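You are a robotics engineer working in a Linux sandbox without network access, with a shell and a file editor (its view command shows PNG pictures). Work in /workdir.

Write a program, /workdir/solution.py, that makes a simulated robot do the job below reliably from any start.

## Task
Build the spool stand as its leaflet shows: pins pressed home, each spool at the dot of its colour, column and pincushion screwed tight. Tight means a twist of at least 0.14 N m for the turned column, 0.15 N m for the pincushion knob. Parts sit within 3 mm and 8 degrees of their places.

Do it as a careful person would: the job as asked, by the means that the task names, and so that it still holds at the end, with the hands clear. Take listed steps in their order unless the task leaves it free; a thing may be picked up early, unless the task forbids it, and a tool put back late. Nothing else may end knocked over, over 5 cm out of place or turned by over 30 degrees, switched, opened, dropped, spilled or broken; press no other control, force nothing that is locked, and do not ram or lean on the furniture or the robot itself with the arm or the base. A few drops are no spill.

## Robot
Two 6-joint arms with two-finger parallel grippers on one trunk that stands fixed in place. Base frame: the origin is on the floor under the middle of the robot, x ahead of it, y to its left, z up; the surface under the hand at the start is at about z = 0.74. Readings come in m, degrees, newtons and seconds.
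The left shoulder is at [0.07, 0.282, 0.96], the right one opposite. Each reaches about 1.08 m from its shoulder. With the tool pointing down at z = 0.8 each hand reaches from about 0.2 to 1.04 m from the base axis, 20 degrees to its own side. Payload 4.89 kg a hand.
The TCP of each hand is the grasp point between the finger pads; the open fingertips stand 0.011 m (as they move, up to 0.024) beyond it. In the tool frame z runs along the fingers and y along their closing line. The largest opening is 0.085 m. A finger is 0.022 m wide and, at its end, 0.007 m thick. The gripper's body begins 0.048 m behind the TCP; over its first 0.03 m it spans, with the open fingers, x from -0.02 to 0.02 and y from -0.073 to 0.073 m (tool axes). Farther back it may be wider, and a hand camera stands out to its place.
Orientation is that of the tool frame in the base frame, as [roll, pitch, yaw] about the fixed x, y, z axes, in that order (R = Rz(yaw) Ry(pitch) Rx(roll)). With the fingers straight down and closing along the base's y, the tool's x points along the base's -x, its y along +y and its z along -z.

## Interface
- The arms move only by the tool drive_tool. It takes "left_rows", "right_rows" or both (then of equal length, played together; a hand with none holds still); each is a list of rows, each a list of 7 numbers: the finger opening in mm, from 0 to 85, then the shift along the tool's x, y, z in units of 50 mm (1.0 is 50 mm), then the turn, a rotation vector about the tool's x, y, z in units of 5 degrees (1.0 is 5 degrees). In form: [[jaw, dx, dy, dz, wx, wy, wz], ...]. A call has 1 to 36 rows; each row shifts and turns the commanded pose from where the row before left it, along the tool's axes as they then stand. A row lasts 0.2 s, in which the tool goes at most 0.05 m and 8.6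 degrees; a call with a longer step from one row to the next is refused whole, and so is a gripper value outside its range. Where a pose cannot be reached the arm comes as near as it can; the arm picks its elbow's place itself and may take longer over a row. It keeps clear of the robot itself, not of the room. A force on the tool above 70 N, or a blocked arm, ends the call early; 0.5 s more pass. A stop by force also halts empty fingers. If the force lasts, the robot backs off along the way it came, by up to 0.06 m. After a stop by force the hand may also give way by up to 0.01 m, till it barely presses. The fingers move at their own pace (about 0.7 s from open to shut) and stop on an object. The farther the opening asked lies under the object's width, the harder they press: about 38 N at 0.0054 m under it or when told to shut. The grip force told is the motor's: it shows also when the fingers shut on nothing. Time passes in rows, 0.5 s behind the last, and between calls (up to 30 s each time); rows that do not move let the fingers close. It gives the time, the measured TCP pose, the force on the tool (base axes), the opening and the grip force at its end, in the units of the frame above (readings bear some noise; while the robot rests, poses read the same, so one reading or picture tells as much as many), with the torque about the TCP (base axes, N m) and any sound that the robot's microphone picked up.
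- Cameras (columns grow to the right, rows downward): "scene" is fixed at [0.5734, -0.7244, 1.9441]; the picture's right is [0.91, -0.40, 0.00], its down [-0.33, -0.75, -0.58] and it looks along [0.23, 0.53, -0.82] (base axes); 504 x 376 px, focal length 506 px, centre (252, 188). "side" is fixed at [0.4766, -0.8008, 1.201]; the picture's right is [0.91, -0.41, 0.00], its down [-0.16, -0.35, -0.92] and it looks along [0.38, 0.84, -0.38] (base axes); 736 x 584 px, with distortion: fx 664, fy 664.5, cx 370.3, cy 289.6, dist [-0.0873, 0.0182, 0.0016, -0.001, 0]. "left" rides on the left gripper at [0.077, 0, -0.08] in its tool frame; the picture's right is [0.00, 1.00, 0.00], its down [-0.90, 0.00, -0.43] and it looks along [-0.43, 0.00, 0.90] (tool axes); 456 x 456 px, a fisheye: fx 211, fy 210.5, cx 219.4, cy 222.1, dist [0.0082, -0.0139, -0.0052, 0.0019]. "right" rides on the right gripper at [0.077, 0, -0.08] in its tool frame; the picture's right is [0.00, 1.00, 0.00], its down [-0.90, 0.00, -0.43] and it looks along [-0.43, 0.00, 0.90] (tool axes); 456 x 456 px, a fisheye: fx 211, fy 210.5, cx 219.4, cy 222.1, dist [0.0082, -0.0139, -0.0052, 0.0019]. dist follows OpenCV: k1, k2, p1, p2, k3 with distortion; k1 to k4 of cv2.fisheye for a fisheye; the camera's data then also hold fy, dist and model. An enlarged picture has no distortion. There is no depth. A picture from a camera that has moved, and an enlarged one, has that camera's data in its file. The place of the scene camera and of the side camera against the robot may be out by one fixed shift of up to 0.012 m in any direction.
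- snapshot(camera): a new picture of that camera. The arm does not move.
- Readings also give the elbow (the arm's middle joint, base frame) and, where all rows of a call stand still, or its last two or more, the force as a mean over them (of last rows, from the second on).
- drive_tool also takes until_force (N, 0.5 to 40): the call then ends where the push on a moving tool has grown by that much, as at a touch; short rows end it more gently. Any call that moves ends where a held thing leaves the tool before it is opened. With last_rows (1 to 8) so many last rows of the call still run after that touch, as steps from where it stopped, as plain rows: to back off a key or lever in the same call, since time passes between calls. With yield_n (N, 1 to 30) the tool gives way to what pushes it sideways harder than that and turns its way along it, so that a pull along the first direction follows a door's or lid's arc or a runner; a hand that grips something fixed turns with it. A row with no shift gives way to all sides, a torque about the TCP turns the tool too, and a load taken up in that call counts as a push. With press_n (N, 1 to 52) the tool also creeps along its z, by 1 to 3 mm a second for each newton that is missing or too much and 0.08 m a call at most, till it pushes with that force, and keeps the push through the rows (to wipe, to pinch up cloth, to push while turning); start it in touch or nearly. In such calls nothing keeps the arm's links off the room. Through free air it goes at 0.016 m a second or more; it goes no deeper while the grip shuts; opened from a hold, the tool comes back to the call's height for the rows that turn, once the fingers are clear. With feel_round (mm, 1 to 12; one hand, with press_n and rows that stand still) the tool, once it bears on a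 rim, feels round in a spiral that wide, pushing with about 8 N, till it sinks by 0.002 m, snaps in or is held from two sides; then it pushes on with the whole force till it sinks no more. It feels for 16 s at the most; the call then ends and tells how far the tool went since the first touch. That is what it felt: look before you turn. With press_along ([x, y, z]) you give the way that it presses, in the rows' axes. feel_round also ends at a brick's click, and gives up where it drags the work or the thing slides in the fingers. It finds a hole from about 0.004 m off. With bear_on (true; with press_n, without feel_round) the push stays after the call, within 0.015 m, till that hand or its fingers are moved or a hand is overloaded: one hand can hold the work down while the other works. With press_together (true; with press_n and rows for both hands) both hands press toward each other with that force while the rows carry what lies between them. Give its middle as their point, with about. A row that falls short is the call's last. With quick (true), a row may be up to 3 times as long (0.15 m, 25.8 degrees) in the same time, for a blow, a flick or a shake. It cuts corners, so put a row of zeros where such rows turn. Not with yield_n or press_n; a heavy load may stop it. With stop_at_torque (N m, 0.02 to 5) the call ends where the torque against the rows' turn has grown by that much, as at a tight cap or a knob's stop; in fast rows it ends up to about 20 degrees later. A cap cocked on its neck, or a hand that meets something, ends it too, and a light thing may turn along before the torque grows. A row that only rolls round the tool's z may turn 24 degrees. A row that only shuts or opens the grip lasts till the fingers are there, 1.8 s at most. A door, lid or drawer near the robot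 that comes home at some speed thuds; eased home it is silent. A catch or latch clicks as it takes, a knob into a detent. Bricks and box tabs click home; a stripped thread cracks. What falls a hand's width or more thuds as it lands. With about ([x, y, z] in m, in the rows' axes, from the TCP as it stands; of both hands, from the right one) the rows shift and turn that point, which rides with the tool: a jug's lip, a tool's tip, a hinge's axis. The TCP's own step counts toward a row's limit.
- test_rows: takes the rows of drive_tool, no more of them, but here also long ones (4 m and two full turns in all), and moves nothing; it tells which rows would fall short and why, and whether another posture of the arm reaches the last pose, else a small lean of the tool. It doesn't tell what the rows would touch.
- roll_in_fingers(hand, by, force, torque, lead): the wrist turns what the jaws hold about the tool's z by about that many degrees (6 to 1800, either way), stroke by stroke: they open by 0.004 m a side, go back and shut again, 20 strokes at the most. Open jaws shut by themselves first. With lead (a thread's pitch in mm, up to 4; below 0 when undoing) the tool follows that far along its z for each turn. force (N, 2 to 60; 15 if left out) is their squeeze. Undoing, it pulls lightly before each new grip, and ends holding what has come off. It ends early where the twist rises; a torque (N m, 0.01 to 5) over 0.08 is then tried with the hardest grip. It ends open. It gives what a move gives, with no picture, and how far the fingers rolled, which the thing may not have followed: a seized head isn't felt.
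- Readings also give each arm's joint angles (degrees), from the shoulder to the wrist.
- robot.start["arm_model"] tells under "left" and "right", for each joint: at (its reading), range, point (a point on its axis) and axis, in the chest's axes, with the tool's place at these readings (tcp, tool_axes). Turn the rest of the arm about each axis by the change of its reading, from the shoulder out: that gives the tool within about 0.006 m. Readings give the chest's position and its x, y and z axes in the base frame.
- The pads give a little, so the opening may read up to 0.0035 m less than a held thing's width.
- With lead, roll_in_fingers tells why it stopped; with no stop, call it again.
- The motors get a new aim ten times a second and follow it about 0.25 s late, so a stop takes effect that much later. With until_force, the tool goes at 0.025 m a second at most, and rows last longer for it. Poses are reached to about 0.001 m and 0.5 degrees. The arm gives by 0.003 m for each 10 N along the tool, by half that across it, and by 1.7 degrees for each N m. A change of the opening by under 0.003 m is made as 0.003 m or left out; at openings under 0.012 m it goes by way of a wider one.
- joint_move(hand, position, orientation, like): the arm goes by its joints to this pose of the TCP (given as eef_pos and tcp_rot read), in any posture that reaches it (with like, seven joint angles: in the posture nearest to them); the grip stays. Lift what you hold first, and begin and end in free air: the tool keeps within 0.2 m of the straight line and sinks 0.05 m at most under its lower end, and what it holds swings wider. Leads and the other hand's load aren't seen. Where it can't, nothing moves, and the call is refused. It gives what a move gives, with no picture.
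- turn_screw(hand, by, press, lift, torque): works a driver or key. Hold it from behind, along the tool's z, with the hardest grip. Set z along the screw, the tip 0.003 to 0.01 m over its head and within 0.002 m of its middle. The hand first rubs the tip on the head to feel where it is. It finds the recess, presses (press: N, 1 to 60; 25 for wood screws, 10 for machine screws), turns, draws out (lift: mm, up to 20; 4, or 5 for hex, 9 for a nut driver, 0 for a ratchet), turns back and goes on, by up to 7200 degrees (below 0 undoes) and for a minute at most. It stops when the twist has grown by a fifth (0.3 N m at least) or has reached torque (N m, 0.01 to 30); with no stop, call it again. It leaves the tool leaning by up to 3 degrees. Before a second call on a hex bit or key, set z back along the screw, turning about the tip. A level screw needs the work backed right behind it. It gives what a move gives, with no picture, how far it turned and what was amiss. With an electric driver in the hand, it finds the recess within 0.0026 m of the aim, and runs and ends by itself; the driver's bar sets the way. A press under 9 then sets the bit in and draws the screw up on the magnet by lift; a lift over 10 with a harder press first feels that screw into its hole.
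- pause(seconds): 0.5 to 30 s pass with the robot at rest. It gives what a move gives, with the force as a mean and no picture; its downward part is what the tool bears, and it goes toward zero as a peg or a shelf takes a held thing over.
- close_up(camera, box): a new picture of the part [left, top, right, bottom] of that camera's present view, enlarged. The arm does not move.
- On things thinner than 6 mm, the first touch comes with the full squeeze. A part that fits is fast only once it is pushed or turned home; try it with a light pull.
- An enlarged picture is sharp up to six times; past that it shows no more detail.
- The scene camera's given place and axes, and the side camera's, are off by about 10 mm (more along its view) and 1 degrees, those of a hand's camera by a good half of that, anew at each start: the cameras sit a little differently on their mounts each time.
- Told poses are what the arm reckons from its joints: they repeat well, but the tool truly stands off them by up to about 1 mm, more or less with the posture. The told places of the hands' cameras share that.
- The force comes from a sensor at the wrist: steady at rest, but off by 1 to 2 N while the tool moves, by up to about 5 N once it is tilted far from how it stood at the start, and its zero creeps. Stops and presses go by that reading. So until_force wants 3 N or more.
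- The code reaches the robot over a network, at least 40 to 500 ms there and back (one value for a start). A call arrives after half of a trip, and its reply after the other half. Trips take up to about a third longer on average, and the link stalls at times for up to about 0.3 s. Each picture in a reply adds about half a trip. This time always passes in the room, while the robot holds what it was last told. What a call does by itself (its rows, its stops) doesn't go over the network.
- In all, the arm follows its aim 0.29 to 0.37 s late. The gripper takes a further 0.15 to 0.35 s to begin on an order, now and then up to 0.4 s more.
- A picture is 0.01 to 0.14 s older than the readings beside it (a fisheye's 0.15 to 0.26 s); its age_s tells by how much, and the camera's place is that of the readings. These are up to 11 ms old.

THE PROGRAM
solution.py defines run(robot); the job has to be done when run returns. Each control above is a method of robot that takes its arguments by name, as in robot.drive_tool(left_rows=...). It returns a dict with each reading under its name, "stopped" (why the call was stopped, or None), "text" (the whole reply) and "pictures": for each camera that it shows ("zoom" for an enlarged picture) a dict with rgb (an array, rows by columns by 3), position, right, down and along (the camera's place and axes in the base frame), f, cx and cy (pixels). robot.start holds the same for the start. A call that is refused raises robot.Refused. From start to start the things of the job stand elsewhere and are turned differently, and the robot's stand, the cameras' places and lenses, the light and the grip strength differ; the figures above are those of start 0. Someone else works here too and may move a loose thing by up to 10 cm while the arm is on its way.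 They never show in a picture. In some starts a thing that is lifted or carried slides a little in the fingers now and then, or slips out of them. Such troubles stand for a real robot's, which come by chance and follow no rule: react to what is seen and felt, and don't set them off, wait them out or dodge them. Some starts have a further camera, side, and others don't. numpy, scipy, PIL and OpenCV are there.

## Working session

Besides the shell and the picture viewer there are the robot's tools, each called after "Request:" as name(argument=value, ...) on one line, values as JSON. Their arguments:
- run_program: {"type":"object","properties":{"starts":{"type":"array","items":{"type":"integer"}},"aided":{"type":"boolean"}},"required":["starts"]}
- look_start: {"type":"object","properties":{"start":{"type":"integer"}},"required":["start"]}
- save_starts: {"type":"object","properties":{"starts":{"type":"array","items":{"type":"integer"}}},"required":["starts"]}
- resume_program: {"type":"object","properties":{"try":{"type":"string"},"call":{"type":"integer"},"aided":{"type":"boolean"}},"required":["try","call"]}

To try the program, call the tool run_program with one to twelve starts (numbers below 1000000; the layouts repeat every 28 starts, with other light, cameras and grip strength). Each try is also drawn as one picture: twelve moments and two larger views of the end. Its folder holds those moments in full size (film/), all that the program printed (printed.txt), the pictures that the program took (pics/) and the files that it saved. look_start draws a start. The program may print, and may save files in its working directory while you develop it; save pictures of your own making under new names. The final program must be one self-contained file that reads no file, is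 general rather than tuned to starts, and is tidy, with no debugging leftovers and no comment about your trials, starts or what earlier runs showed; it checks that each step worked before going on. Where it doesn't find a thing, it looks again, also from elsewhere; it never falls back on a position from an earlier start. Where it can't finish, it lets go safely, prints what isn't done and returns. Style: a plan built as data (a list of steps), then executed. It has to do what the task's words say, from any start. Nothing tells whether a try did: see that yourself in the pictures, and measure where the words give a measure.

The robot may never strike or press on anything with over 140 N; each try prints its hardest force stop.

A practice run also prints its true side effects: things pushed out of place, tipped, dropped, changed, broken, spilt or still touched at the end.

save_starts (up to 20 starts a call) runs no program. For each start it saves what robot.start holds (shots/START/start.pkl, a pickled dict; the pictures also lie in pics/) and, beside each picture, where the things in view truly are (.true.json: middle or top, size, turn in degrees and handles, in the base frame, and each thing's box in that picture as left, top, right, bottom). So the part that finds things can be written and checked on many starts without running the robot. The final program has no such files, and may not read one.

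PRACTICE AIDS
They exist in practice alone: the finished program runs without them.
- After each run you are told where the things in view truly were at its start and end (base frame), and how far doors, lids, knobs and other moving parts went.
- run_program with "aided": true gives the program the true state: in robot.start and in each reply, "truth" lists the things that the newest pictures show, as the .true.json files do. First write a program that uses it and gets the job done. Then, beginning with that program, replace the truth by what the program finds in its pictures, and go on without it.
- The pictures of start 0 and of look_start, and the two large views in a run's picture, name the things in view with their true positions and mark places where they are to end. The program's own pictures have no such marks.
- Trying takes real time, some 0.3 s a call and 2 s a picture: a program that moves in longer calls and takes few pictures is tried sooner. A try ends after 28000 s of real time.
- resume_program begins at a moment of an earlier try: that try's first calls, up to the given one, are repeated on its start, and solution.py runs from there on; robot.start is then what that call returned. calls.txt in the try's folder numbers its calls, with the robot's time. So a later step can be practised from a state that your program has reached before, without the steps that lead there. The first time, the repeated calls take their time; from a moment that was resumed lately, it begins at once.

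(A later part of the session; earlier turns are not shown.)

View /workdir/tmp/m.jpg

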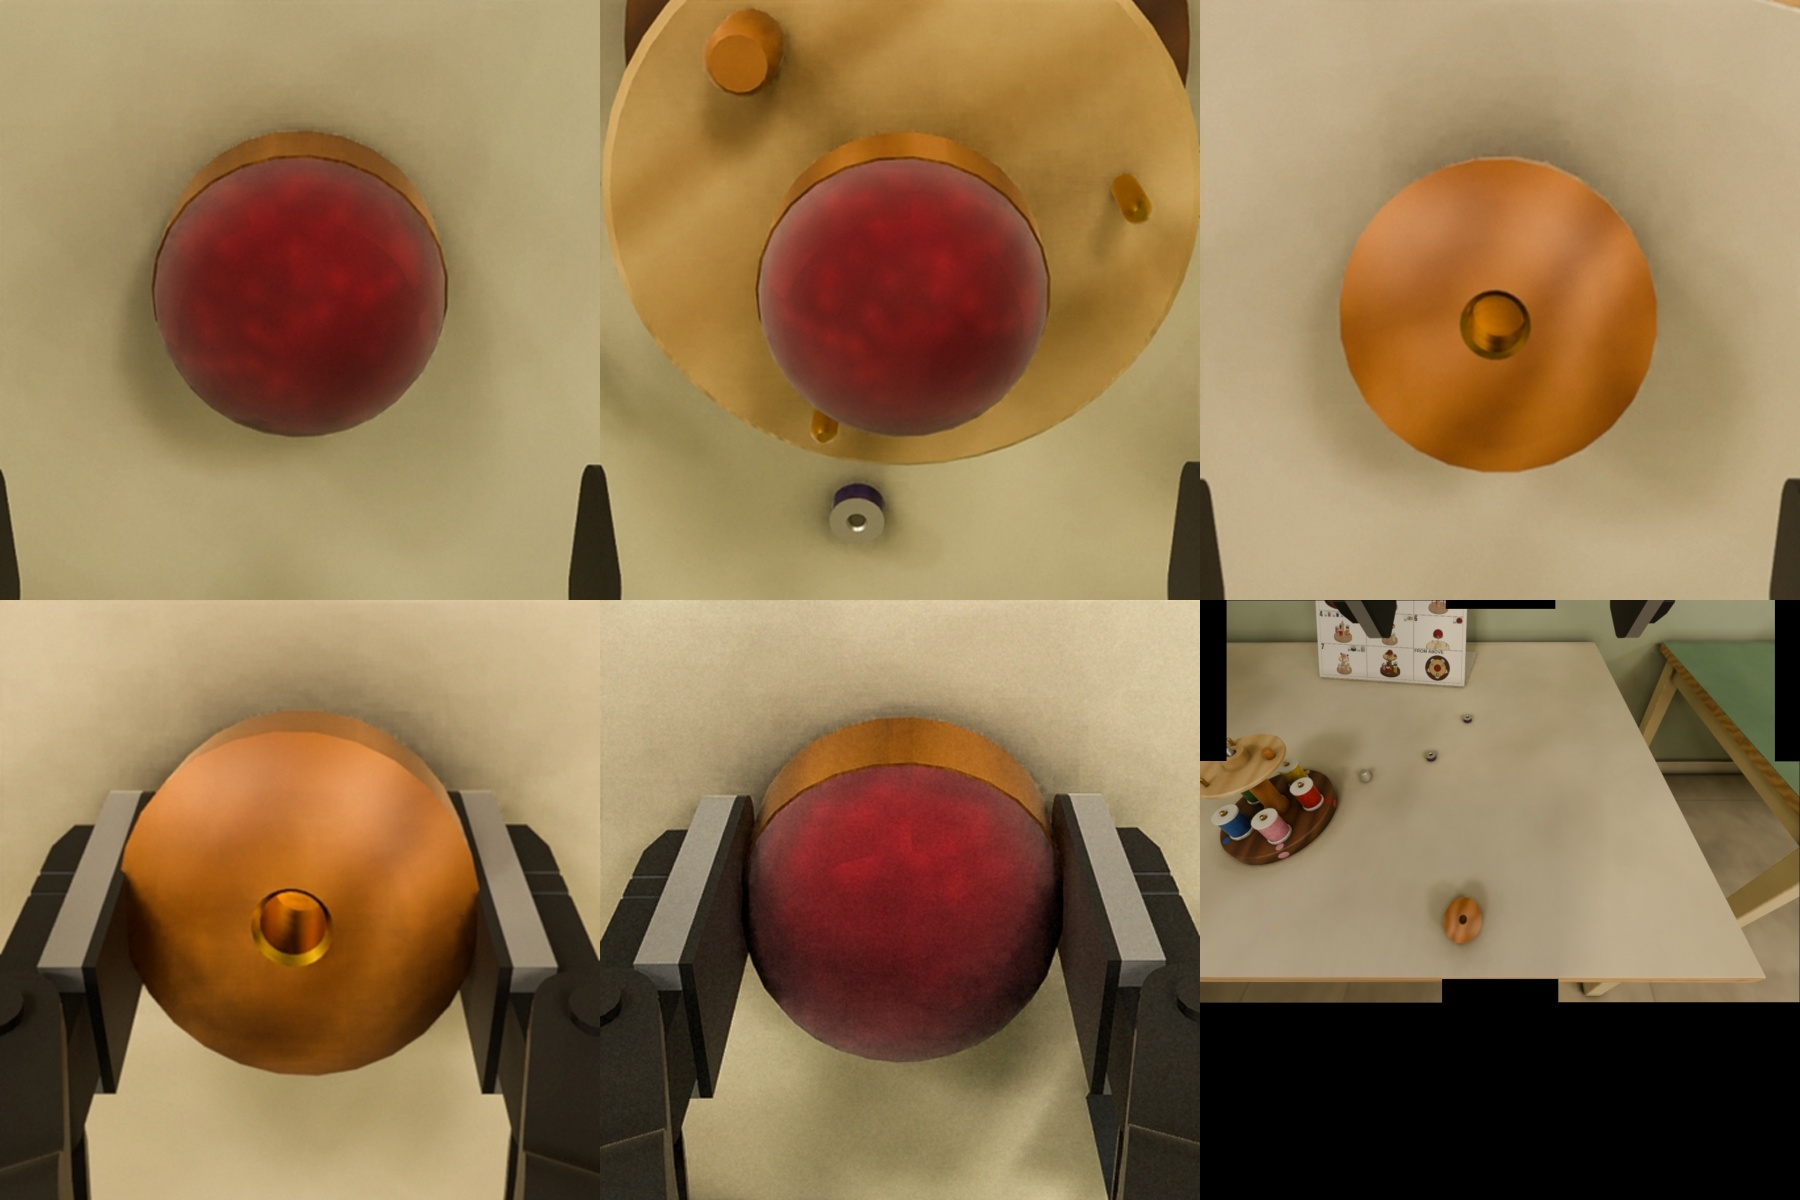

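```bash
cd /workdir && wc -l src/*.py && cat src/p1_geometry.py
```

```text
  112 src/devlog.py
  391 src/p1_geometry.py
  272 src/p2_vision.py
  197 src/p3_hand.py
  165 src/p4_bench.py
  499 src/p5_job.py
 1636 total
"""Builds the spool stand of the leaflet.

Every part is a solid model that is fitted to the edges in the hand cameras' pictures: on the
table before it is taken, in the fingers before it is put in, and in its place afterwards.
Lengths are in metres and angles in radians, except in the tables of shapes (mm) and where a
name says otherwise. A pose is a 4 x 4 matrix; a part's origin is the middle of its foot.
"""
import itertools
import math
from dataclasses import dataclass, replace

import cv2
import numpy as np
from scipy.optimize import least_squares
from scipy.spatial import cKDTree
from scipy.spatial.transform import Rotation

MM = 0.001
DEG = math.pi / 180
UP = np.array([0.0, 0.0, 1.0])
TABLE = 0.74


class Trouble(Exception):
    """An attempt did not work; it may be tried again after a fresh look."""


# ---------------------------------------------------------------- poses

def shift(x=0.0, y=0.0, z=0.0):
    pose = np.eye(4)
    pose[:3, 3] = x, y, z
    return pose


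def turn(x=0.0, y=0.0, z=0.0):
    pose = np.eye(4)
    pose[:3, :3] = cv2.Rodrigues(np.array([x, y, z], float))[0]
    return pose


def frame(axes, origin):
    pose = shift(*origin)
    pose[:3, :3] = axes
    return pose


def inverse(pose):
    return frame(pose[:3, :3].T, -pose[:3, :3].T @ pose[:3, 3])


def carry(pose, points):
    return np.asarray(points) @ pose[:3, :3].T + pose[:3, 3]


def rotation_between(a, b):
    """The rotation vector from pose a to pose b, in a's axes."""
    return Rotation.from_matrix(a[:3, :3].T @ b[:3, :3]).as_rotvec()


def distance(a, b):
    return float(np.linalg.norm(a[:3, 3] - b[:3, 3]))


def blend(a, b, share):
    pose = a @ turn(*(share * rotation_between(a, b)))
    pose[:3, 3] = a[:3, 3] + share * (b[:3, 3] - a[:3, 3])
    return pose


def raised(pose, height):
    return shift(z=height) @ pose


def heading(vector):
    return math.atan2(vector[1], vector[0])


def wrapped(angle):
    return (angle + math.pi) % (2 * math.pi) - math.pi


def unit(vectors):
    return vectors / (np.linalg.norm(vectors, axis=-1, keepdims=True) + 1e-12)


def circle(count):
    angles = (np.arange(count) + 0.5) * 2 * math.pi / count
    return np.stack([np.cos(angles), np.sin(angles), 0 * angles], axis=1)


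def hand_axes(azimuth, tilt):
    """Tool axes with the camera toward the azimuth; a tilt above zero raises the camera."""
    return turn(z=azimuth) @ turn(y=-tilt) @ turn(x=math.pi)


# ---------------------------------------------------------------- the arms

SHOULDER = np.array([0.06, 0.42, 0.96])
UPPER_ARM, FOREARM, WRIST_ASIDE, WRIST_AHEAD, WRIST_TO_TCP = 0.425, 0.392, 0.134, 0.100, 0.242
ROLL_LIMIT = 170 * DEG


def shoulder(side):
    return SHOULDER * [1, side, 1]


def arm_plane(pan):
    return np.array([math.cos(pan), math.sin(pan), 0.0]), np.array([-math.sin(pan), math.cos(pan), 0.0])


def joints_for(side, tool, spare=5 * MM):
    """Pan, upper arm, forearm and wrist link from upright, sideways lean and roll; or None."""
    x, z = tool[:3, 0], tool[:3, 2]
    wrist = tool[:3, 3] - WRIST_TO_TCP * z - shoulder(side)
    span = math.hypot(wrist[0], wrist[1])
    if span < 0.25:
        return None
    pan = heading(wrist) + side * math.asin(WRIST_ASIDE / span)
    ahead, across = arm_plane(pan)
    lean = math.asin(np.clip(z @ across, -1, 1))
    pitch = math.atan2(z @ ahead, -z[2])
    link = ahead * math.cos(pitch) + UP * math.sin(pitch)
    out, up = (wrist - WRIST_AHEAD * link) @ ahead, (wrist - WRIST_AHEAD * link)[2]
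    reach = math.hypot(out, up)
    if not 0.3 < reach < UPPER_ARM + FOREARM - spare or abs(lean) > 62 * DEG or abs(pitch) > 80 * DEG:
        return None
    bend = math.acos((reach ** 2 - UPPER_ARM ** 2 - FOREARM ** 2) / (2 * UPPER_ARM * FOREARM))
    upper = math.atan2(out, up) - math.atan2(FOREARM * math.sin(bend), UPPER_ARM + FOREARM * math.cos(bend))
    roll = math.atan2(tool[:3, 1] @ -link, x @ -link)
    if abs(roll) > ROLL_LIMIT + 6 * DEG - 1000 * spare * DEG or upper + bend + pitch < 40 * DEG:
        return None
    return np.array([pan, upper, upper + bend, pitch, lean, roll])


def arm_at(side, joints):
    """The tool's pose, and the arm's links as (start, end, radius)."""
    pan, upper, fore, pitch, lean, roll = joints
    ahead, across = arm_plane(pan)
    inward = -side * across
    elbow = shoulder(side) + UPPER_ARM * (ahead * math.sin(upper) + UP * math.cos(upper))
    knuckle = elbow + FOREARM * (ahead * math.sin(fore) + UP * math.cos(fore))
    link = ahead * math.cos(pitch) + UP * math.sin(pitch)
    wrist = knuckle + WRIST_ASIDE * inward + WRIST_AHEAD * link
    z = math.cos(lean) * (ahead * math.sin(pitch) - UP * math.cos(pitch)) + math.sin(lean) * across
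    axes = np.column_stack([-link, np.cross(link, z), z])
    tool = frame(axes, wrist + WRIST_TO_TCP * z) @ turn(z=-roll)
    links = [(shoulder(side) + 0.138 * inward, elbow + 0.138 * inward, 0.07),
             (elbow, knuckle, 0.055),
             (knuckle - 0.02 * inward, knuckle + WRIST_ASIDE * inward, 0.05),
             (wrist - (WRIST_AHEAD + 0.02) * link, wrist, 0.05),
             (wrist - 0.02 * z, wrist + 0.085 * z, 0.047)]
    return tool, links


# ---------------------------------------------------------------- the gripper

PAD_HALF_WIDTH = 11 * MM
WIDEST = 85 * MM


def fingertip(gap):
    """How far the fingertips stand beyond the TCP at this opening."""
    return 24.2 * MM - 57.15 * MM + math.sqrt((57.15 * MM) ** 2 - (gap / 2 - 5.3 * MM) ** 2)


def gripper_boxes(gap):
    """The gripper as boxes in the tool frame: (box, low or high corner, xyz)."""
    y, tip = gap / 2 / MM, fingertip(gap) / MM
    finger = [((-11, y, tip - 38), (11, y + 7, tip)),
              ((-8, y + 7, tip - 40), (8, y + 13, tip - 6)),
              ((-20, y, -50), (20, y + 22, tip - 38)),
              ((-15, y + 20, -50), (15, y + 31, tip - 44))]
    other = [((a[0], -b[1], a[2]), (b[0], -a[1], b[2])) for a, b in finger]
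    wide = max(58, y + 31)
    body = [((-20, -wide, -100), (20, wide, -48)),
            ((-37, -37, -160), (37, 37, -99)),
            ((-55, -18, -126), (-20, 18, -83)),
            ((30, -8, -130), (72, 8, -98)),
            ((64, -15, -118), (102, 15, -78))]
    return np.array(finger + other + body) * MM


# ---------------------------------------------------------------- solids

class Turned:
    """A solid of revolution about z.

    outline holds (z, radius, colour from there up); rings are the circles (z, radius) that
    show as edges; bore holds (z, radius) of a hole; face is the colour of the top.
    """

    def __init__(self, outline, rings, bore=((0, 0),), face=None, place=np.eye(4)):
        self.z, self.r = np.array([row[:2] for row in outline], float).T * MM
        self.colours = [row[2] if len(row) > 2 else None for row in outline]
        self.rings = np.array(rings, float).reshape(-1, 2) * MM
        self.bore = np.array(bore, float).T * MM
        self.face, self.place = face, place
        self.middle = np.array([0, 0, (self.z[0] + self.z[-1]) / 2])
        self.radius = math.hypot(self.r.max(), (self.z[-1] - self.z[0]) / 2)

    def holds(self, points, skin=0.25 * MM):
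        r, z = np.hypot(points[..., 0], points[..., 1]), points[..., 2]
        hole = np.interp(z, *self.bore)
        return ((z > self.z[0] + skin) & (z < self.z[-1] - skin)
                & (r < np.interp(z, self.z, self.r) - skin) & ((r > hole + skin) | (hole == 0)))

    def edges(self, eye):
        """Points on the rings and on the silhouette as seen from the eye, with their tangents."""
        points, tangents = [np.zeros((0, 3))], [np.zeros((0, 3))]
        for z, r in self.rings:
            spokes = circle(int(np.clip(r / MM * 4, 16, 80)))
            points.append(spokes * r + UP * z)
            tangents.append(np.cross(UP, spokes))
        for z0, z1, r0, r1 in zip(self.z, self.z[1:], self.r, self.r[1:]):
            if z1 - z0 < 0.5 * MM:
                continue
            count = int(np.clip((z1 - z0) / (0.8 * MM), 1, 30))
            z = z0 + (np.arange(count) + 0.5) / count * (z1 - z0)
            r, slope = np.interp(z, self.z, self.r), (r1 - r0) / (z1 - z0)
            grazing = (r + slope * (eye[2] - z)) / max(math.hypot(eye[0], eye[1]), 1e-6)
            z, r, grazing = (a[np.abs(grazing) < 1] for a in (z, r, grazing))
            for sign in (1, -1):
                angle = heading(eye) + sign * np.arccos(grazing)
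                spokes = np.stack([np.cos(angle), np.sin(angle), 0 * angle], axis=1)
                points.append(spokes * r[:, None] + UP * z[:, None])
                tangents.append(unit(np.cross(spokes - UP * slope, eye - points[-1])))
        return np.concatenate(points), np.concatenate(tangents)

    def surface(self, step):
        """Patches of the surface as (points, normals, colour)."""
        profile = list(zip(self.z, self.r)) + [(self.z[-1], self.bore[1, -1])]
        for (z0, r0), (z1, r1), colour in zip(profile, profile[1:], self.colours[:-1] + [self.face]):
            length = math.hypot(z1 - z0, r1 - r0)
            count = max(1, round(length / step))
            for share in (np.arange(count) + 0.5) / count if length > 0 else ():
                r = r0 + share * (r1 - r0)
                spokes = circle(max(8, int(2 * math.pi * r / step)))
                yield (spokes * r + UP * (z0 + share * (z1 - z0)),
                       (spokes * (z1 - z0) + UP * (r0 - r1)) / length, colour)

    def corners(self, step):
        return np.concatenate([circle(max(8, int(2 * math.pi * r / step))) * r + UP * z
                               for z, r in zip(self.z, self.r)])


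class Block:
    """A box between two corners, in the frame place."""

    def __init__(self, low, high, colour=None, place=np.eye(4)):
        self.low, self.high = np.array(low) * MM, np.array(high) * MM
        self.colour, self.place = colour, place
        self.middle = (self.low + self.high) / 2
        self.radius = np.linalg.norm(self.high - self.low) / 2

    def holds(self, points, skin=0.25 * MM):
        return ((points > self.low + skin) & (points < self.high - skin)).all(axis=-1)

    def lattice(self, step, flat):
        """Points all over the box, with each axis in flat held at its two ends."""
        ticks = [np.array([a, b]) if axis in flat else
                 a + (b - a) * (np.arange(n := max(1, round((b - a) / step))) + 0.5) / n
                 for axis, (a, b) in enumerate(zip(self.low, self.high))]
        return np.stack(np.meshgrid(*ticks), axis=-1).reshape(-1, 3)

    def edges(self, eye):
        lines = [self.lattice(self.radius / 25, {0, 1, 2} - {axis}) for axis in range(3)]
        return np.concatenate(lines), np.repeat(np.eye(3), [len(line) for line in lines], axis=0)

    def surface(self, step):
        for axis in range(3):
            points = self.lattice(step, {axis})
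            yield points, np.sign(points - self.middle) * np.eye(3)[axis], self.colour

    def corners(self, step):
        return np.concatenate([self.lattice(step, {0, 1, 2} - {axis}) for axis in range(3)])


class Shape:
    """The solids of one kind of thing.

    standing and lying are the headings in which it is looked for; a keyed shape is round but
    for its marks; bulk is a solid that counts for collisions but is not looked at.
    """

    def __init__(self, solids, standing=(0,), lying=(), keyed=False, bulk=()):
        self.solids, self.keyed, self.bulk = solids, keyed, solids + list(bulk)
        self.middle = carry(solids[0].place, solids[0].middle)
        step = min(15 * MM, 4 * MM + max(solid.radius for solid in self.bulk) / 22)
        self.cloud = np.concatenate([carry(solid.place, points) for solid in self.bulk for points in
                                     [solid.corners(step)] + [patch[0] for patch in solid.surface(step)]])
        self.height = self.cloud[:, 2].max()
        self.radius = np.hypot(self.cloud[:, 0], self.cloud[:, 1]).max()
        self.extent = np.linalg.norm(self.cloud - self.middle, axis=1).max()
        self.grain = np.clip(self.extent / 28, 0.7 * MM, 3.5 * MM)
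        on_its_side = shift(z=self.radius) @ turn(y=math.pi / 2) @ shift(*-self.middle)
        self.rests = [[turn(z=degrees * DEG) @ pose for degrees in headings] for pose, headings in
                      ((shift(*-self.middle[:2]), standing), (on_its_side, lying)) if headings]
        patches = [(carry(solid.place, points), normals @ solid.place[:3, :3].T, colour)
                   for solid in solids for points, normals, colour in solid.surface(solid.radius / 6) if colour]
        self.paint = {colour: tuple(np.concatenate([patch[k] for patch in patches if patch[2] == colour])
                                    for k in (0, 1))
                      for colour in dict.fromkeys(patch[2] for patch in patches)}


def around(radius, degrees, height=0.0):
    return turn(z=degrees * DEG) @ shift(radius * MM, 0, height * MM)


def reel(colour, radius, core, flange, height, bore, face):
    return Shape([Turned(
        [(0, radius), (flange, radius), (flange + 0.01, core, colour), (height - flange - 0.01, core),
         (height - flange, radius), (height, radius)],
        [(0, radius), (flange + 0.1, core), (height - flange, radius), (height, radius), (height, bore + 1),
         (height - 1, bore)],
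        bore=[(0, bore + 1), (1, bore), (height - 1, bore), (height, bore + 1)], face=face)], lying=range(0, 180, 20))


# The x axis of the base points at its red dot, that of the deck at its thimble post.
DOT_DEGREES = {"red": 0, "yellow": 72, "green": 144, "blue": 216, "pink": 288}

BASE = Shape(
    [Turned([(0, 83.3, "walnut"), (22.4, 83.3), (24, 82)], [(0.5, 83.3), (22.4, 83.3)], face="walnut"),
     Turned([(24, 3.95), (36, 3.95), (37, 3)], [(37, 3)])]
    + [Turned([(24, 5.25), (24.1, 5.25)], [(24.1, 5.25)], face=colour, place=around(75.9, degrees))
       for colour, degrees in DOT_DEGREES.items()], keyed=True)
COLUMN = Shape([Turned(
    [(0, 15.8, "cherry"), (16, 15.8), (20, 12.9, "cherry"), (104, 12.9), (108, 15.8, "cherry"), (115.5, 15.8),
     (115.51, 5.9, "cherry"), (139.5, 5.9), (140.5, 4.9), (140.51, 3.85), (151.2, 3.85), (152, 3)],
    [(0, 15.8), (115.5, 15.8), (139.5, 5.9), (140.52, 3.85), (152, 3)])], lying=range(0, 360, 12))
PIN = Shape([Turned([(0, 2), (1, 2.95, "brass"), (69, 2.95, "gold"), (70, 2)], [(1, 2.95), (0, 2), (69, 2.95), (70, 2)],
                    face="gold")], lying=range(0, 180, 6))
DECK = Shape(
    [Turned([(0, 57.8), (5.8, 57.8), (7.8, 55.8, "maple"), (7.81, 15), (25.8, 15)],
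            [(5.8, 57.8), (7.8, 55.8), (7.9, 15), (25.8, 15), (25.8, 6.3)], bore=[(0, 6.3)], face="maple"),
     Turned([(7.8, 6, "cherry"), (22, 6), (23.7, 4.5)], [(7.9, 6), (23.7, 4.5)], face="cherry", place=around(43, 0))]
    + [Turned([(7.8, 2.5), (20, 2.5), (22.8, 1.1)], [(7.9, 2.5), (22.8, 1.1)], place=around(43, degrees))
       for degrees in (120, 240)], keyed=True)
KNOB = Shape([Turned(
    [(0, 14), (4.7, 14), (4.71, 23.85, "cherry"), (17.8, 23.85)]
    + [(17.81 + 19.7 * math.sin(a * DEG), 23.3 * math.cos(a * DEG), "crimson") for a in range(0, 90, 5)],
    [(4.71, 23.85), (17.8, 23.85)])])
SPOOLS = {colour: reel(colour, 15.95, 14.65, 4.1, 49.6, 3.5, "white") for colour in DOT_DEGREES}
BOBBIN = reel("purple", 10.3, 9.55, 0.9, 11.5, 3.05, None)
THIMBLE = Shape([Turned([(0, 9.95), (3.5, 9.25, "steel"), (18.8, 8.4, "steel"), (22.3, 5.95)],
                        [(0, 9.95), (22.3, 5.95)], face="steel")])
RACK = Shape([Block((-22, -105, 0), (22, 105, 26), "slate")], standing=range(0, 180, 9))
RACK_SLOTS = [shift(0, y * MM, 6 * MM) for y in (-80, -40, 0, 40, 80)]
LEANING = turn(y=30 * DEG)
LEAFLET = Shape(
    [Turned([(0, 34.5), (0.3, 34.5)], [(0.3, 34.5), (0.3, 23)], bore=[(0, 23)], face="walnut",
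            place=LEANING @ shift(0, -136 * MM, 48 * MM) @ turn(y=-90 * DEG)),
     Block((0, -212.5, 0), (1, 212.5, 98), "white", LEANING)],
    standing=range(-30, 31, 4), bulk=[Block((0, -212.5, 98), (3, 212.5, 303), None, LEANING)])


class Thing:
    """Something on the table, in a hand or in the stand.

    seat is its pose on its host, or in the room if it has none, and None till it has been seen.
    """

    def __init__(self, name, shape):
        self.name, self.shape = name, shape
        self.host, self.seat, self.fast = None, None, False

    @property
    def pose(self):
        if self.host is None:
            return self.seat
        return None if self.host.pose is None else self.host.pose @ self.seat

    @property
    def middle(self):
        return carry(self.pose, self.shape.middle)

    @property
    def loose(self):
        return self.host is None or isinstance(self.host, Thing) and self.host.shape is RACK

    def put(self, pose, host=None):
        self.host, self.seat = host, pose if host is None else inverse(host.pose) @ pose

    def rides_on(self, other):
        return self.host is other or isinstance(self.host, Thing) and self.host.rides_on(other)

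    def bodies(self):
        return bodies_of(self.shape.bulk, self.pose)

    def has_heading(self, pose):
        return self.shape.keyed or len(self.shape.rests[0]) > 1 or abs(pose[2, 2]) < 0.7
```

```bash
cd /workdir && cat src/p2_vision.py
```

```text
# ---------------------------------------------------------------- pictures

# Each colour against the table's: its share of red and of blue, and the logarithm of its brightness.
COLOURS = {
    "red": (0.74, 0.05, -1.0), "yellow": (0.49, 0.10, -0.4), "green": (0.307, 0.205, -0.85),
    "blue": (0.17, 0.53, -0.65), "pink": (0.40, 0.325, -0.2), "purple": (0.335, 0.41, -1.0),
    "crimson": (0.57, 0.22, -0.95), "brass": (0.53, 0.07, -1.5), "gold": (0.56, 0.03, -0.85),
    "cherry": (0.55, 0.10, -0.75), "maple": (0.425, 0.22, -0.33), "walnut": (0.50, 0.18, -1.04),
    "slate": (0.30, 0.367, -0.93), "white": (0.314, 0.359, 0.15), "steel": (0.329, 0.343, -0.05)}
DIRECTIONS = 8
BLIND = np.float32(0.3)
RAY_SHARES = np.linspace(0.02, 1, 40) ** 1.6


def camera_pose(picture):
    axes = np.column_stack([picture["right"], picture["down"], picture["along"]])
    return frame(Rotation.from_matrix(axes).as_matrix(), picture["position"])


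def stitched(tiles, f=800.0):
    """One picture out of enlarged pictures that were taken from the same place."""
    windows = np.array([(np.array([[0, 0], tile["rgb"].shape[1::-1]]) - [tile["cx"], tile["cy"]]) / tile["f"]
                        for tile in tiles])
    centre = -windows[:, 0].min(axis=0) * f
    size = tuple(int(value) for value in windows[:, 1].max(axis=0) * f + centre)
    total = 0
    for tile, window in zip(tiles, windows):
        ramps = [np.minimum(np.arange(n), np.arange(n)[::-1]) for n in tile["rgb"].shape[:2]]
        weight = np.outer(*ramps)[..., None].astype(np.float32)
        scale = f / tile["f"]
        warp = np.column_stack([np.eye(2) * scale, window[0] * f + centre + (scale - 1) / 2])
        total = total + cv2.warpAffine(np.dstack([tile["rgb"] * weight, weight]), warp, size)
    rgb = (total[..., :3] / np.maximum(total[..., 3:], 0.01)).round().astype(np.uint8)
    return dict(tiles[0], rgb=rgb, f=f, cx=centre[0], cy=centre[1])


def bodies_of(solids, pose):
    return [(solid, pose @ solid.place) for solid in solids]


class View:
    """An enlarged picture of a hand camera, with the fingers as they stood in it."""

    def __init__(self, picture, hand):
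        self.hand, self.rgb, self.f = hand, picture["rgb"].astype(np.float32), picture["f"]
        self.centre = np.array([picture["cx"], picture["cy"]]) - 0.5
        self.size = np.array(self.rgb.shape[1::-1])
        self.told = raised(hand.pose, -hand.height_error) @ hand.mount
        self.fingers = [(Block(low / MM - 1, high / MM + 1), hand.pose) for low, high in gripper_boxes(hand.gap)[:9]]
        self.filled = cv2.erode((self.rgb.sum(axis=2) > 0).astype(np.uint8), np.ones((9, 9))) > 0
        self.smooth = cv2.GaussianBlur(self.rgb, (0, 0), 1.0)

    @property
    def pose(self):
        return raised(self.told, self.hand.height_error) @ self.hand.lens_error

    def project(self, points, pose=None):
        local = carry(inverse(self.pose if pose is None else pose), points)
        return local[..., :2] / np.maximum(local[..., 2:], MM) * self.f + self.centre

    def on_level(self, pixel, height):
        """Where the ray through a pixel comes to this height."""
        pose = self.pose
        ray = pose[:3, :3] @ np.append((pixel - self.centre) / self.f, 1)
        return pose[:3, 3] + ray * (height - pose[2, 3]) / ray[2]

    def pixel_size(self, point):
        return carry(inverse(self.pose), point)[2] / self.f

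    def within(self, points):
        pixels = self.project(points)
        inside = ((pixels > 3) & (pixels < self.size - 4)).all(axis=1)
        inside[inside] = self.filled[tuple(pixels[inside].astype(int).T[::-1])]
        return inside

    def median(self, points):
        """The middling colour at these points."""
        return np.median(self.smooth[tuple(self.project(points[self.within(points)]).astype(int).T[::-1])], axis=0)

    def unhidden(self, points, bodies):
        """Which of the points lie behind none of the bodies."""
        rays = unit(self.pose[:3, 3] - points)
        seen = np.ones(len(points), bool)
        for solid, pose in bodies:
            offsets = carry(pose, solid.middle) - points
            along = (offsets * rays).sum(axis=1)
            half = np.sqrt(np.maximum(solid.radius ** 2 - (offsets ** 2).sum(axis=1) + along ** 2, 0))
            near = seen & (half > 0) & (along + half > 0)
            if near.any():
                first = np.maximum(along - half, 0)[near, None]
                steps = first + ((along + half)[near, None] - first) * RAY_SHARES
                samples = points[near, None] + rays[near, None] * steps[..., None]
                seen[near] = ~solid.holds(carry(inverse(pose), samples)).any(axis=1)
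        return seen

    def outline(self, bodies, screens=()):
        """Points on the bodies' edges that neither they nor the screens hide, with their normals in the picture."""
        edges = [(pose, *solid.edges(carry(inverse(pose), self.pose[:3, 3]))) for solid, pose in bodies]
        points = np.concatenate([carry(pose, points) for pose, points, _ in edges])
        tangents = np.concatenate([tangents @ pose[:3, :3].T for pose, _, tangents in edges])
        seen = self.unhidden(points, [*bodies, *screens])
        points, tangents = points[seen], tangents[seen]
        along = unit(self.project(points + 0.1 * MM * tangents) - self.project(points))
        return points, along[:, ::-1] * [-1, 1]

    def painted(self, shape, pose, screens):
        """For each colour of the shape, the points of it that face the camera."""
        patches = {}
        for colour, (points, normals) in shape.paint.items():
            points = carry(pose, points)
            points = points[((normals @ pose[:3, :3].T) * unit(self.pose[:3, 3] - points)).sum(axis=1) > 0.3]
            points = points[::len(points) // 60 + 1]
            points = points[self.unhidden(points, [*bodies_of(shape.solids, pose), *screens])]
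            if len(points) > 3:
                patches[colour] = points
        return patches

    def nearest_edges(self, pixels, normals, reach):
        """How far along each normal the nearest clear edge lies, and its contrast to a pixel."""
        steps = np.arange(-reach, reach + 0.01, 0.25)
        profiles = 0
        for aside in (-2, 0, 2):
            places = (pixels + aside * normals[:, ::-1] * [1, -1])[:, None] + normals[:, None] * steps[:, None]
            profiles = profiles + cv2.remap(self.smooth, places.astype(np.float32), None, cv2.INTER_CUBIC) / 3
        slopes = cv2.GaussianBlur(np.linalg.norm(np.gradient(profiles, 0.25, axis=1), axis=2), (7, 1), 1.5)
        peaks = np.zeros_like(slopes)
        peaks[:, 1:-1] = slopes[:, 1:-1] * ((slopes[:, 1:-1] >= slopes[:, 2:]) & (slopes[:, 1:-1] > slopes[:, :-2]))
        best = np.argmax(np.sqrt(peaks) * np.exp(-0.5 * (steps / (0.6 * reach)) ** 2), axis=1)
        return steps[best], peaks[np.arange(len(best)), best]

    def covered(self, things):
        """A mask of the pixels that tell nothing new: off the picture, on a finger or on one of the things."""
        mask = (~self.filled).astype(np.uint8)
        for solid, pose in self.fingers + [body for thing in things for body in thing.bodies()]:
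            points = carry(pose, solid.corners(solid.radius / 3))
            if carry(inverse(self.pose), points)[:, 2].min() > 10 * MM:
                cv2.fillConvexPoly(mask, cv2.convexHull(self.project(points).round().astype(np.int32)), 1)
        return cv2.dilate(mask, np.ones((7, 7)))


def edge_maps(rgb):
    """For each direction, how clear an edge lies across it at each pixel."""
    light = cv2.GaussianBlur(np.log(rgb + 25), (0, 0), 0.9)
    dx, dy = cv2.Sobel(light, -1, 1, 0) / 8, cv2.Sobel(light, -1, 0, 1) / 8
    xx, xy, yy = (dx * dx).mean(axis=2), (dx * dy).mean(axis=2), (dy * dy).mean(axis=2)
    energy = xx + yy + 1e-9
    clear = energy / (energy + 0.008 ** 2)
    return [clear * np.square(np.square((c * c * xx + 2 * c * s * xy + s * s * yy) / energy))
            for c, s in ((math.cos(a), math.sin(a)) for a in np.arange(DIRECTIONS) * math.pi / DIRECTIONS)]


def likeness(relative, colour):
    """How near each pixel, taken against the table's colour, is to the colour of that name."""
    red, blue, light = COLOURS[colour]
    total = relative.sum(axis=-1) + 1e-3
    play = 0.015 + 0.22 * math.hypot(red - 1 / 3, blue - 1 / 3)
    apart = ((relative[..., 0] / total - red) ** 2 + (relative[..., 2] / total - blue) ** 2) / play ** 2
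    return np.exp(-0.5 * (apart + ((np.log(total / 3) - light) / (0.25 + 0.3 * abs(light))) ** 2))


def match(view, covered, shape, poses, reach, grain, screens=()):
    """Slides a shape over a view, in poses that share their middle; returns the best (score, pose)."""
    middle = carry(poses[0], shape.middle)
    size = view.pixel_size(middle)
    if size <= 0 or not view.within(middle + reach * circle(8)).any():
        return 0.0, poses[0]
    scale = max(1.0, grain / size)
    slack = math.ceil(reach / size / scale)
    half = slack + math.ceil(1.7 * shape.extent / size / scale)
    full = round((2 * half + 1) * scale)
    corner = (view.project(middle) - full / 2).round()
    rgb, blind = (cv2.resize(cv2.warpAffine(image, np.column_stack([np.eye(2), -corner]), (full, full),
                                            borderMode=cv2.BORDER_REPLICATE),
                             (2 * half + 1,) * 2, interpolation=cv2.INTER_AREA) for image in (view.rgb, covered))
    tints = {colour: np.where(blind, BLIND, likeness(rgb / view.hand.table_colour, colour)) for colour in shape.paint}
    if tints and min(cv2.blur(tints[colour], (3, 3)).max() for colour in list(tints)[:1]) < 0.5:
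        return 0.0, poses[0]
    edges = [np.where(blind, BLIND, layer) for layer in edge_maps(rgb)]

    def cells(points):
        pixels = (view.project(points) - corner + 0.5) * (2 * half + 1) / full
        return np.clip(pixels.astype(int), slack, 2 * half - slack)

    def slid(layers, places):
        return sum(layer[y - slack:y + slack + 1, x - slack:x + slack + 1]
                   for layer, (x, y) in zip(layers, places)) / len(places)

    best = 0.0, poses[0]
    for pose in poses:
        points, normals = view.outline(bodies_of(shape.solids, pose), screens)
        if len(points) == 0:
            continue
        spaced = np.unique(cells(points) // 2, axis=0, return_index=True)[1]
        directions = np.round(np.arctan2(normals[spaced, 1], normals[spaced, 0]) / math.pi * DIRECTIONS).astype(int)
        scores = slid([edges[k % DIRECTIONS] for k in directions], cells(points[spaced]))
        patches = [slid(itertools.repeat(tints[colour]), cells(spots))
                   for colour, spots in view.painted(shape, pose, screens).items()]
        if patches:
            scores = scores ** 0.6 * (0.5 * patches[0] + 0.5 * np.mean(patches, axis=0)) ** 0.4
        if scores.max() > best[0]:
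            offset = (np.array(np.unravel_index(scores.argmax(), scores.shape))[::-1] - slack) * scale
            best = float(scores.max()), shift(*(view.on_level(view.project(middle) + offset, middle[2]) - middle)) @ pose
    return best


def refine(view, bodies, others, pivot, spread, reach=6.0):
    """Fits bodies that move as one to the edges of a view.

    spread tells how far they may shift along and turn about the pivot's axes. Returns the motion
    and the share of their outline that then lies on an edge.
    """
    def motion(change):
        return pivot @ shift(*(change * spread)[:3]) @ turn(*(change * spread)[3:]) @ inverse(pivot)

    change, share = np.zeros(6), 0.0
    noise = max(0.5, 0.12 * MM / view.pixel_size(bodies[0][1][:3, 3]))
    for span in np.geomspace(reach, 2.0 + noise, 6).tolist() + [2.0 + noise] * 2:
        moved = motion(change)
        points, normals = view.outline([(solid, moved @ pose) for solid, pose in bodies])
        seen = view.within(points) & view.unhidden(points, others + view.fingers)
        if seen.sum() < max(12, 0.12 * len(seen)):
            return np.eye(4), 0.0
        points, normals, pixels = points[seen], normals[seen], view.project(points[seen])
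        offsets, contrast = view.nearest_edges(pixels, normals, span)
        slopes = np.column_stack([
            ((view.project(carry(motion(change + nudge) @ inverse(moved), points)) - pixels) * normals).sum(axis=1)
            for nudge in 0.01 * np.eye(6)]) / 0.01
        step = np.zeros(6)
        for _ in range(5):
            weights = contrast / (contrast + 4) / (1 + ((offsets - slopes @ step) / (span / 3)) ** 2)
            weighted = slopes.T * weights * 40 / len(weights) / noise ** 2
            step = np.linalg.solve(weighted @ slopes + np.eye(6), weighted @ offsets - change)
        change = change + step
        share = float(np.mean((np.abs(offsets) < 2 * noise) & (contrast > 1.2)))
    return motion(change), share


ON_TABLE = np.array([5 * MM, 5 * MM, 0.5 * MM, 0, 0, 5 * DEG])


def settle(view, covered, thing, pose, reach, others):
    """The thing's exact place near a rough one: (score, pose)."""
    shape, screens = thing.shape, thing.host.bodies() if thing.host else []
    score, pose = match(view, covered, shape, [pose], reach, shape.grain, screens)
    if shape.keyed:
        turns = [pose @ turn(z=degrees * DEG) for degrees in range(0, 360, 5)]
        score, pose = match(view, covered, shape, turns, 1.5 * shape.grain, 1.2 * MM, screens)
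    middle = carry(pose, shape.middle)
    spread = ON_TABLE if thing.has_heading(pose) else ON_TABLE * [1, 1, 1, 0, 0, 0]
    motion, _ = refine(view, bodies_of(shape.solids, pose), [body for other in others for body in other.bodies()],
                       shift(*middle), spread, max(5.0, 2.5 * shape.grain / view.pixel_size(middle)))
    return match(view, covered, shape, [motion @ pose], 0.0, shape.grain / 1.5, screens)[0], motion @ pose


def search(views, thing, others, spots, reach):
    """Looks for a thing, standing or lying, round each of the spots; returns the best (score, pose).

    Of two likely places, the one that a second view bears out is taken.
    """
    shape, masks, rough, ranked = thing.shape, {view: view.covered(others) for view in views}, [], [(0.0, 0.0, None)]
    for view, rest, spot in itertools.product(views, shape.rests, spots):
        score, pose = match(view, masks[view], shape, [shift(*spot) @ pose for pose in rest], reach, 1.3 * shape.grain)
        if score > BLIND:
            rough.append((score, pose, view))
    for _, pose, view in sorted(rough, key=lambda entry: -entry[0])[:6]:
        score, pose = settle(view, masks[view], thing, pose, 10 * MM + shape.grain, others)
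        backing = [match(second, masks[second], shape, [pose], 20 * MM, shape.grain)[0]
                   for second in views if second is not view]
        ranked.append((score + max([BLIND] + backing), score, pose))
    return max(ranked, key=lambda entry: entry[0])[1:]
```

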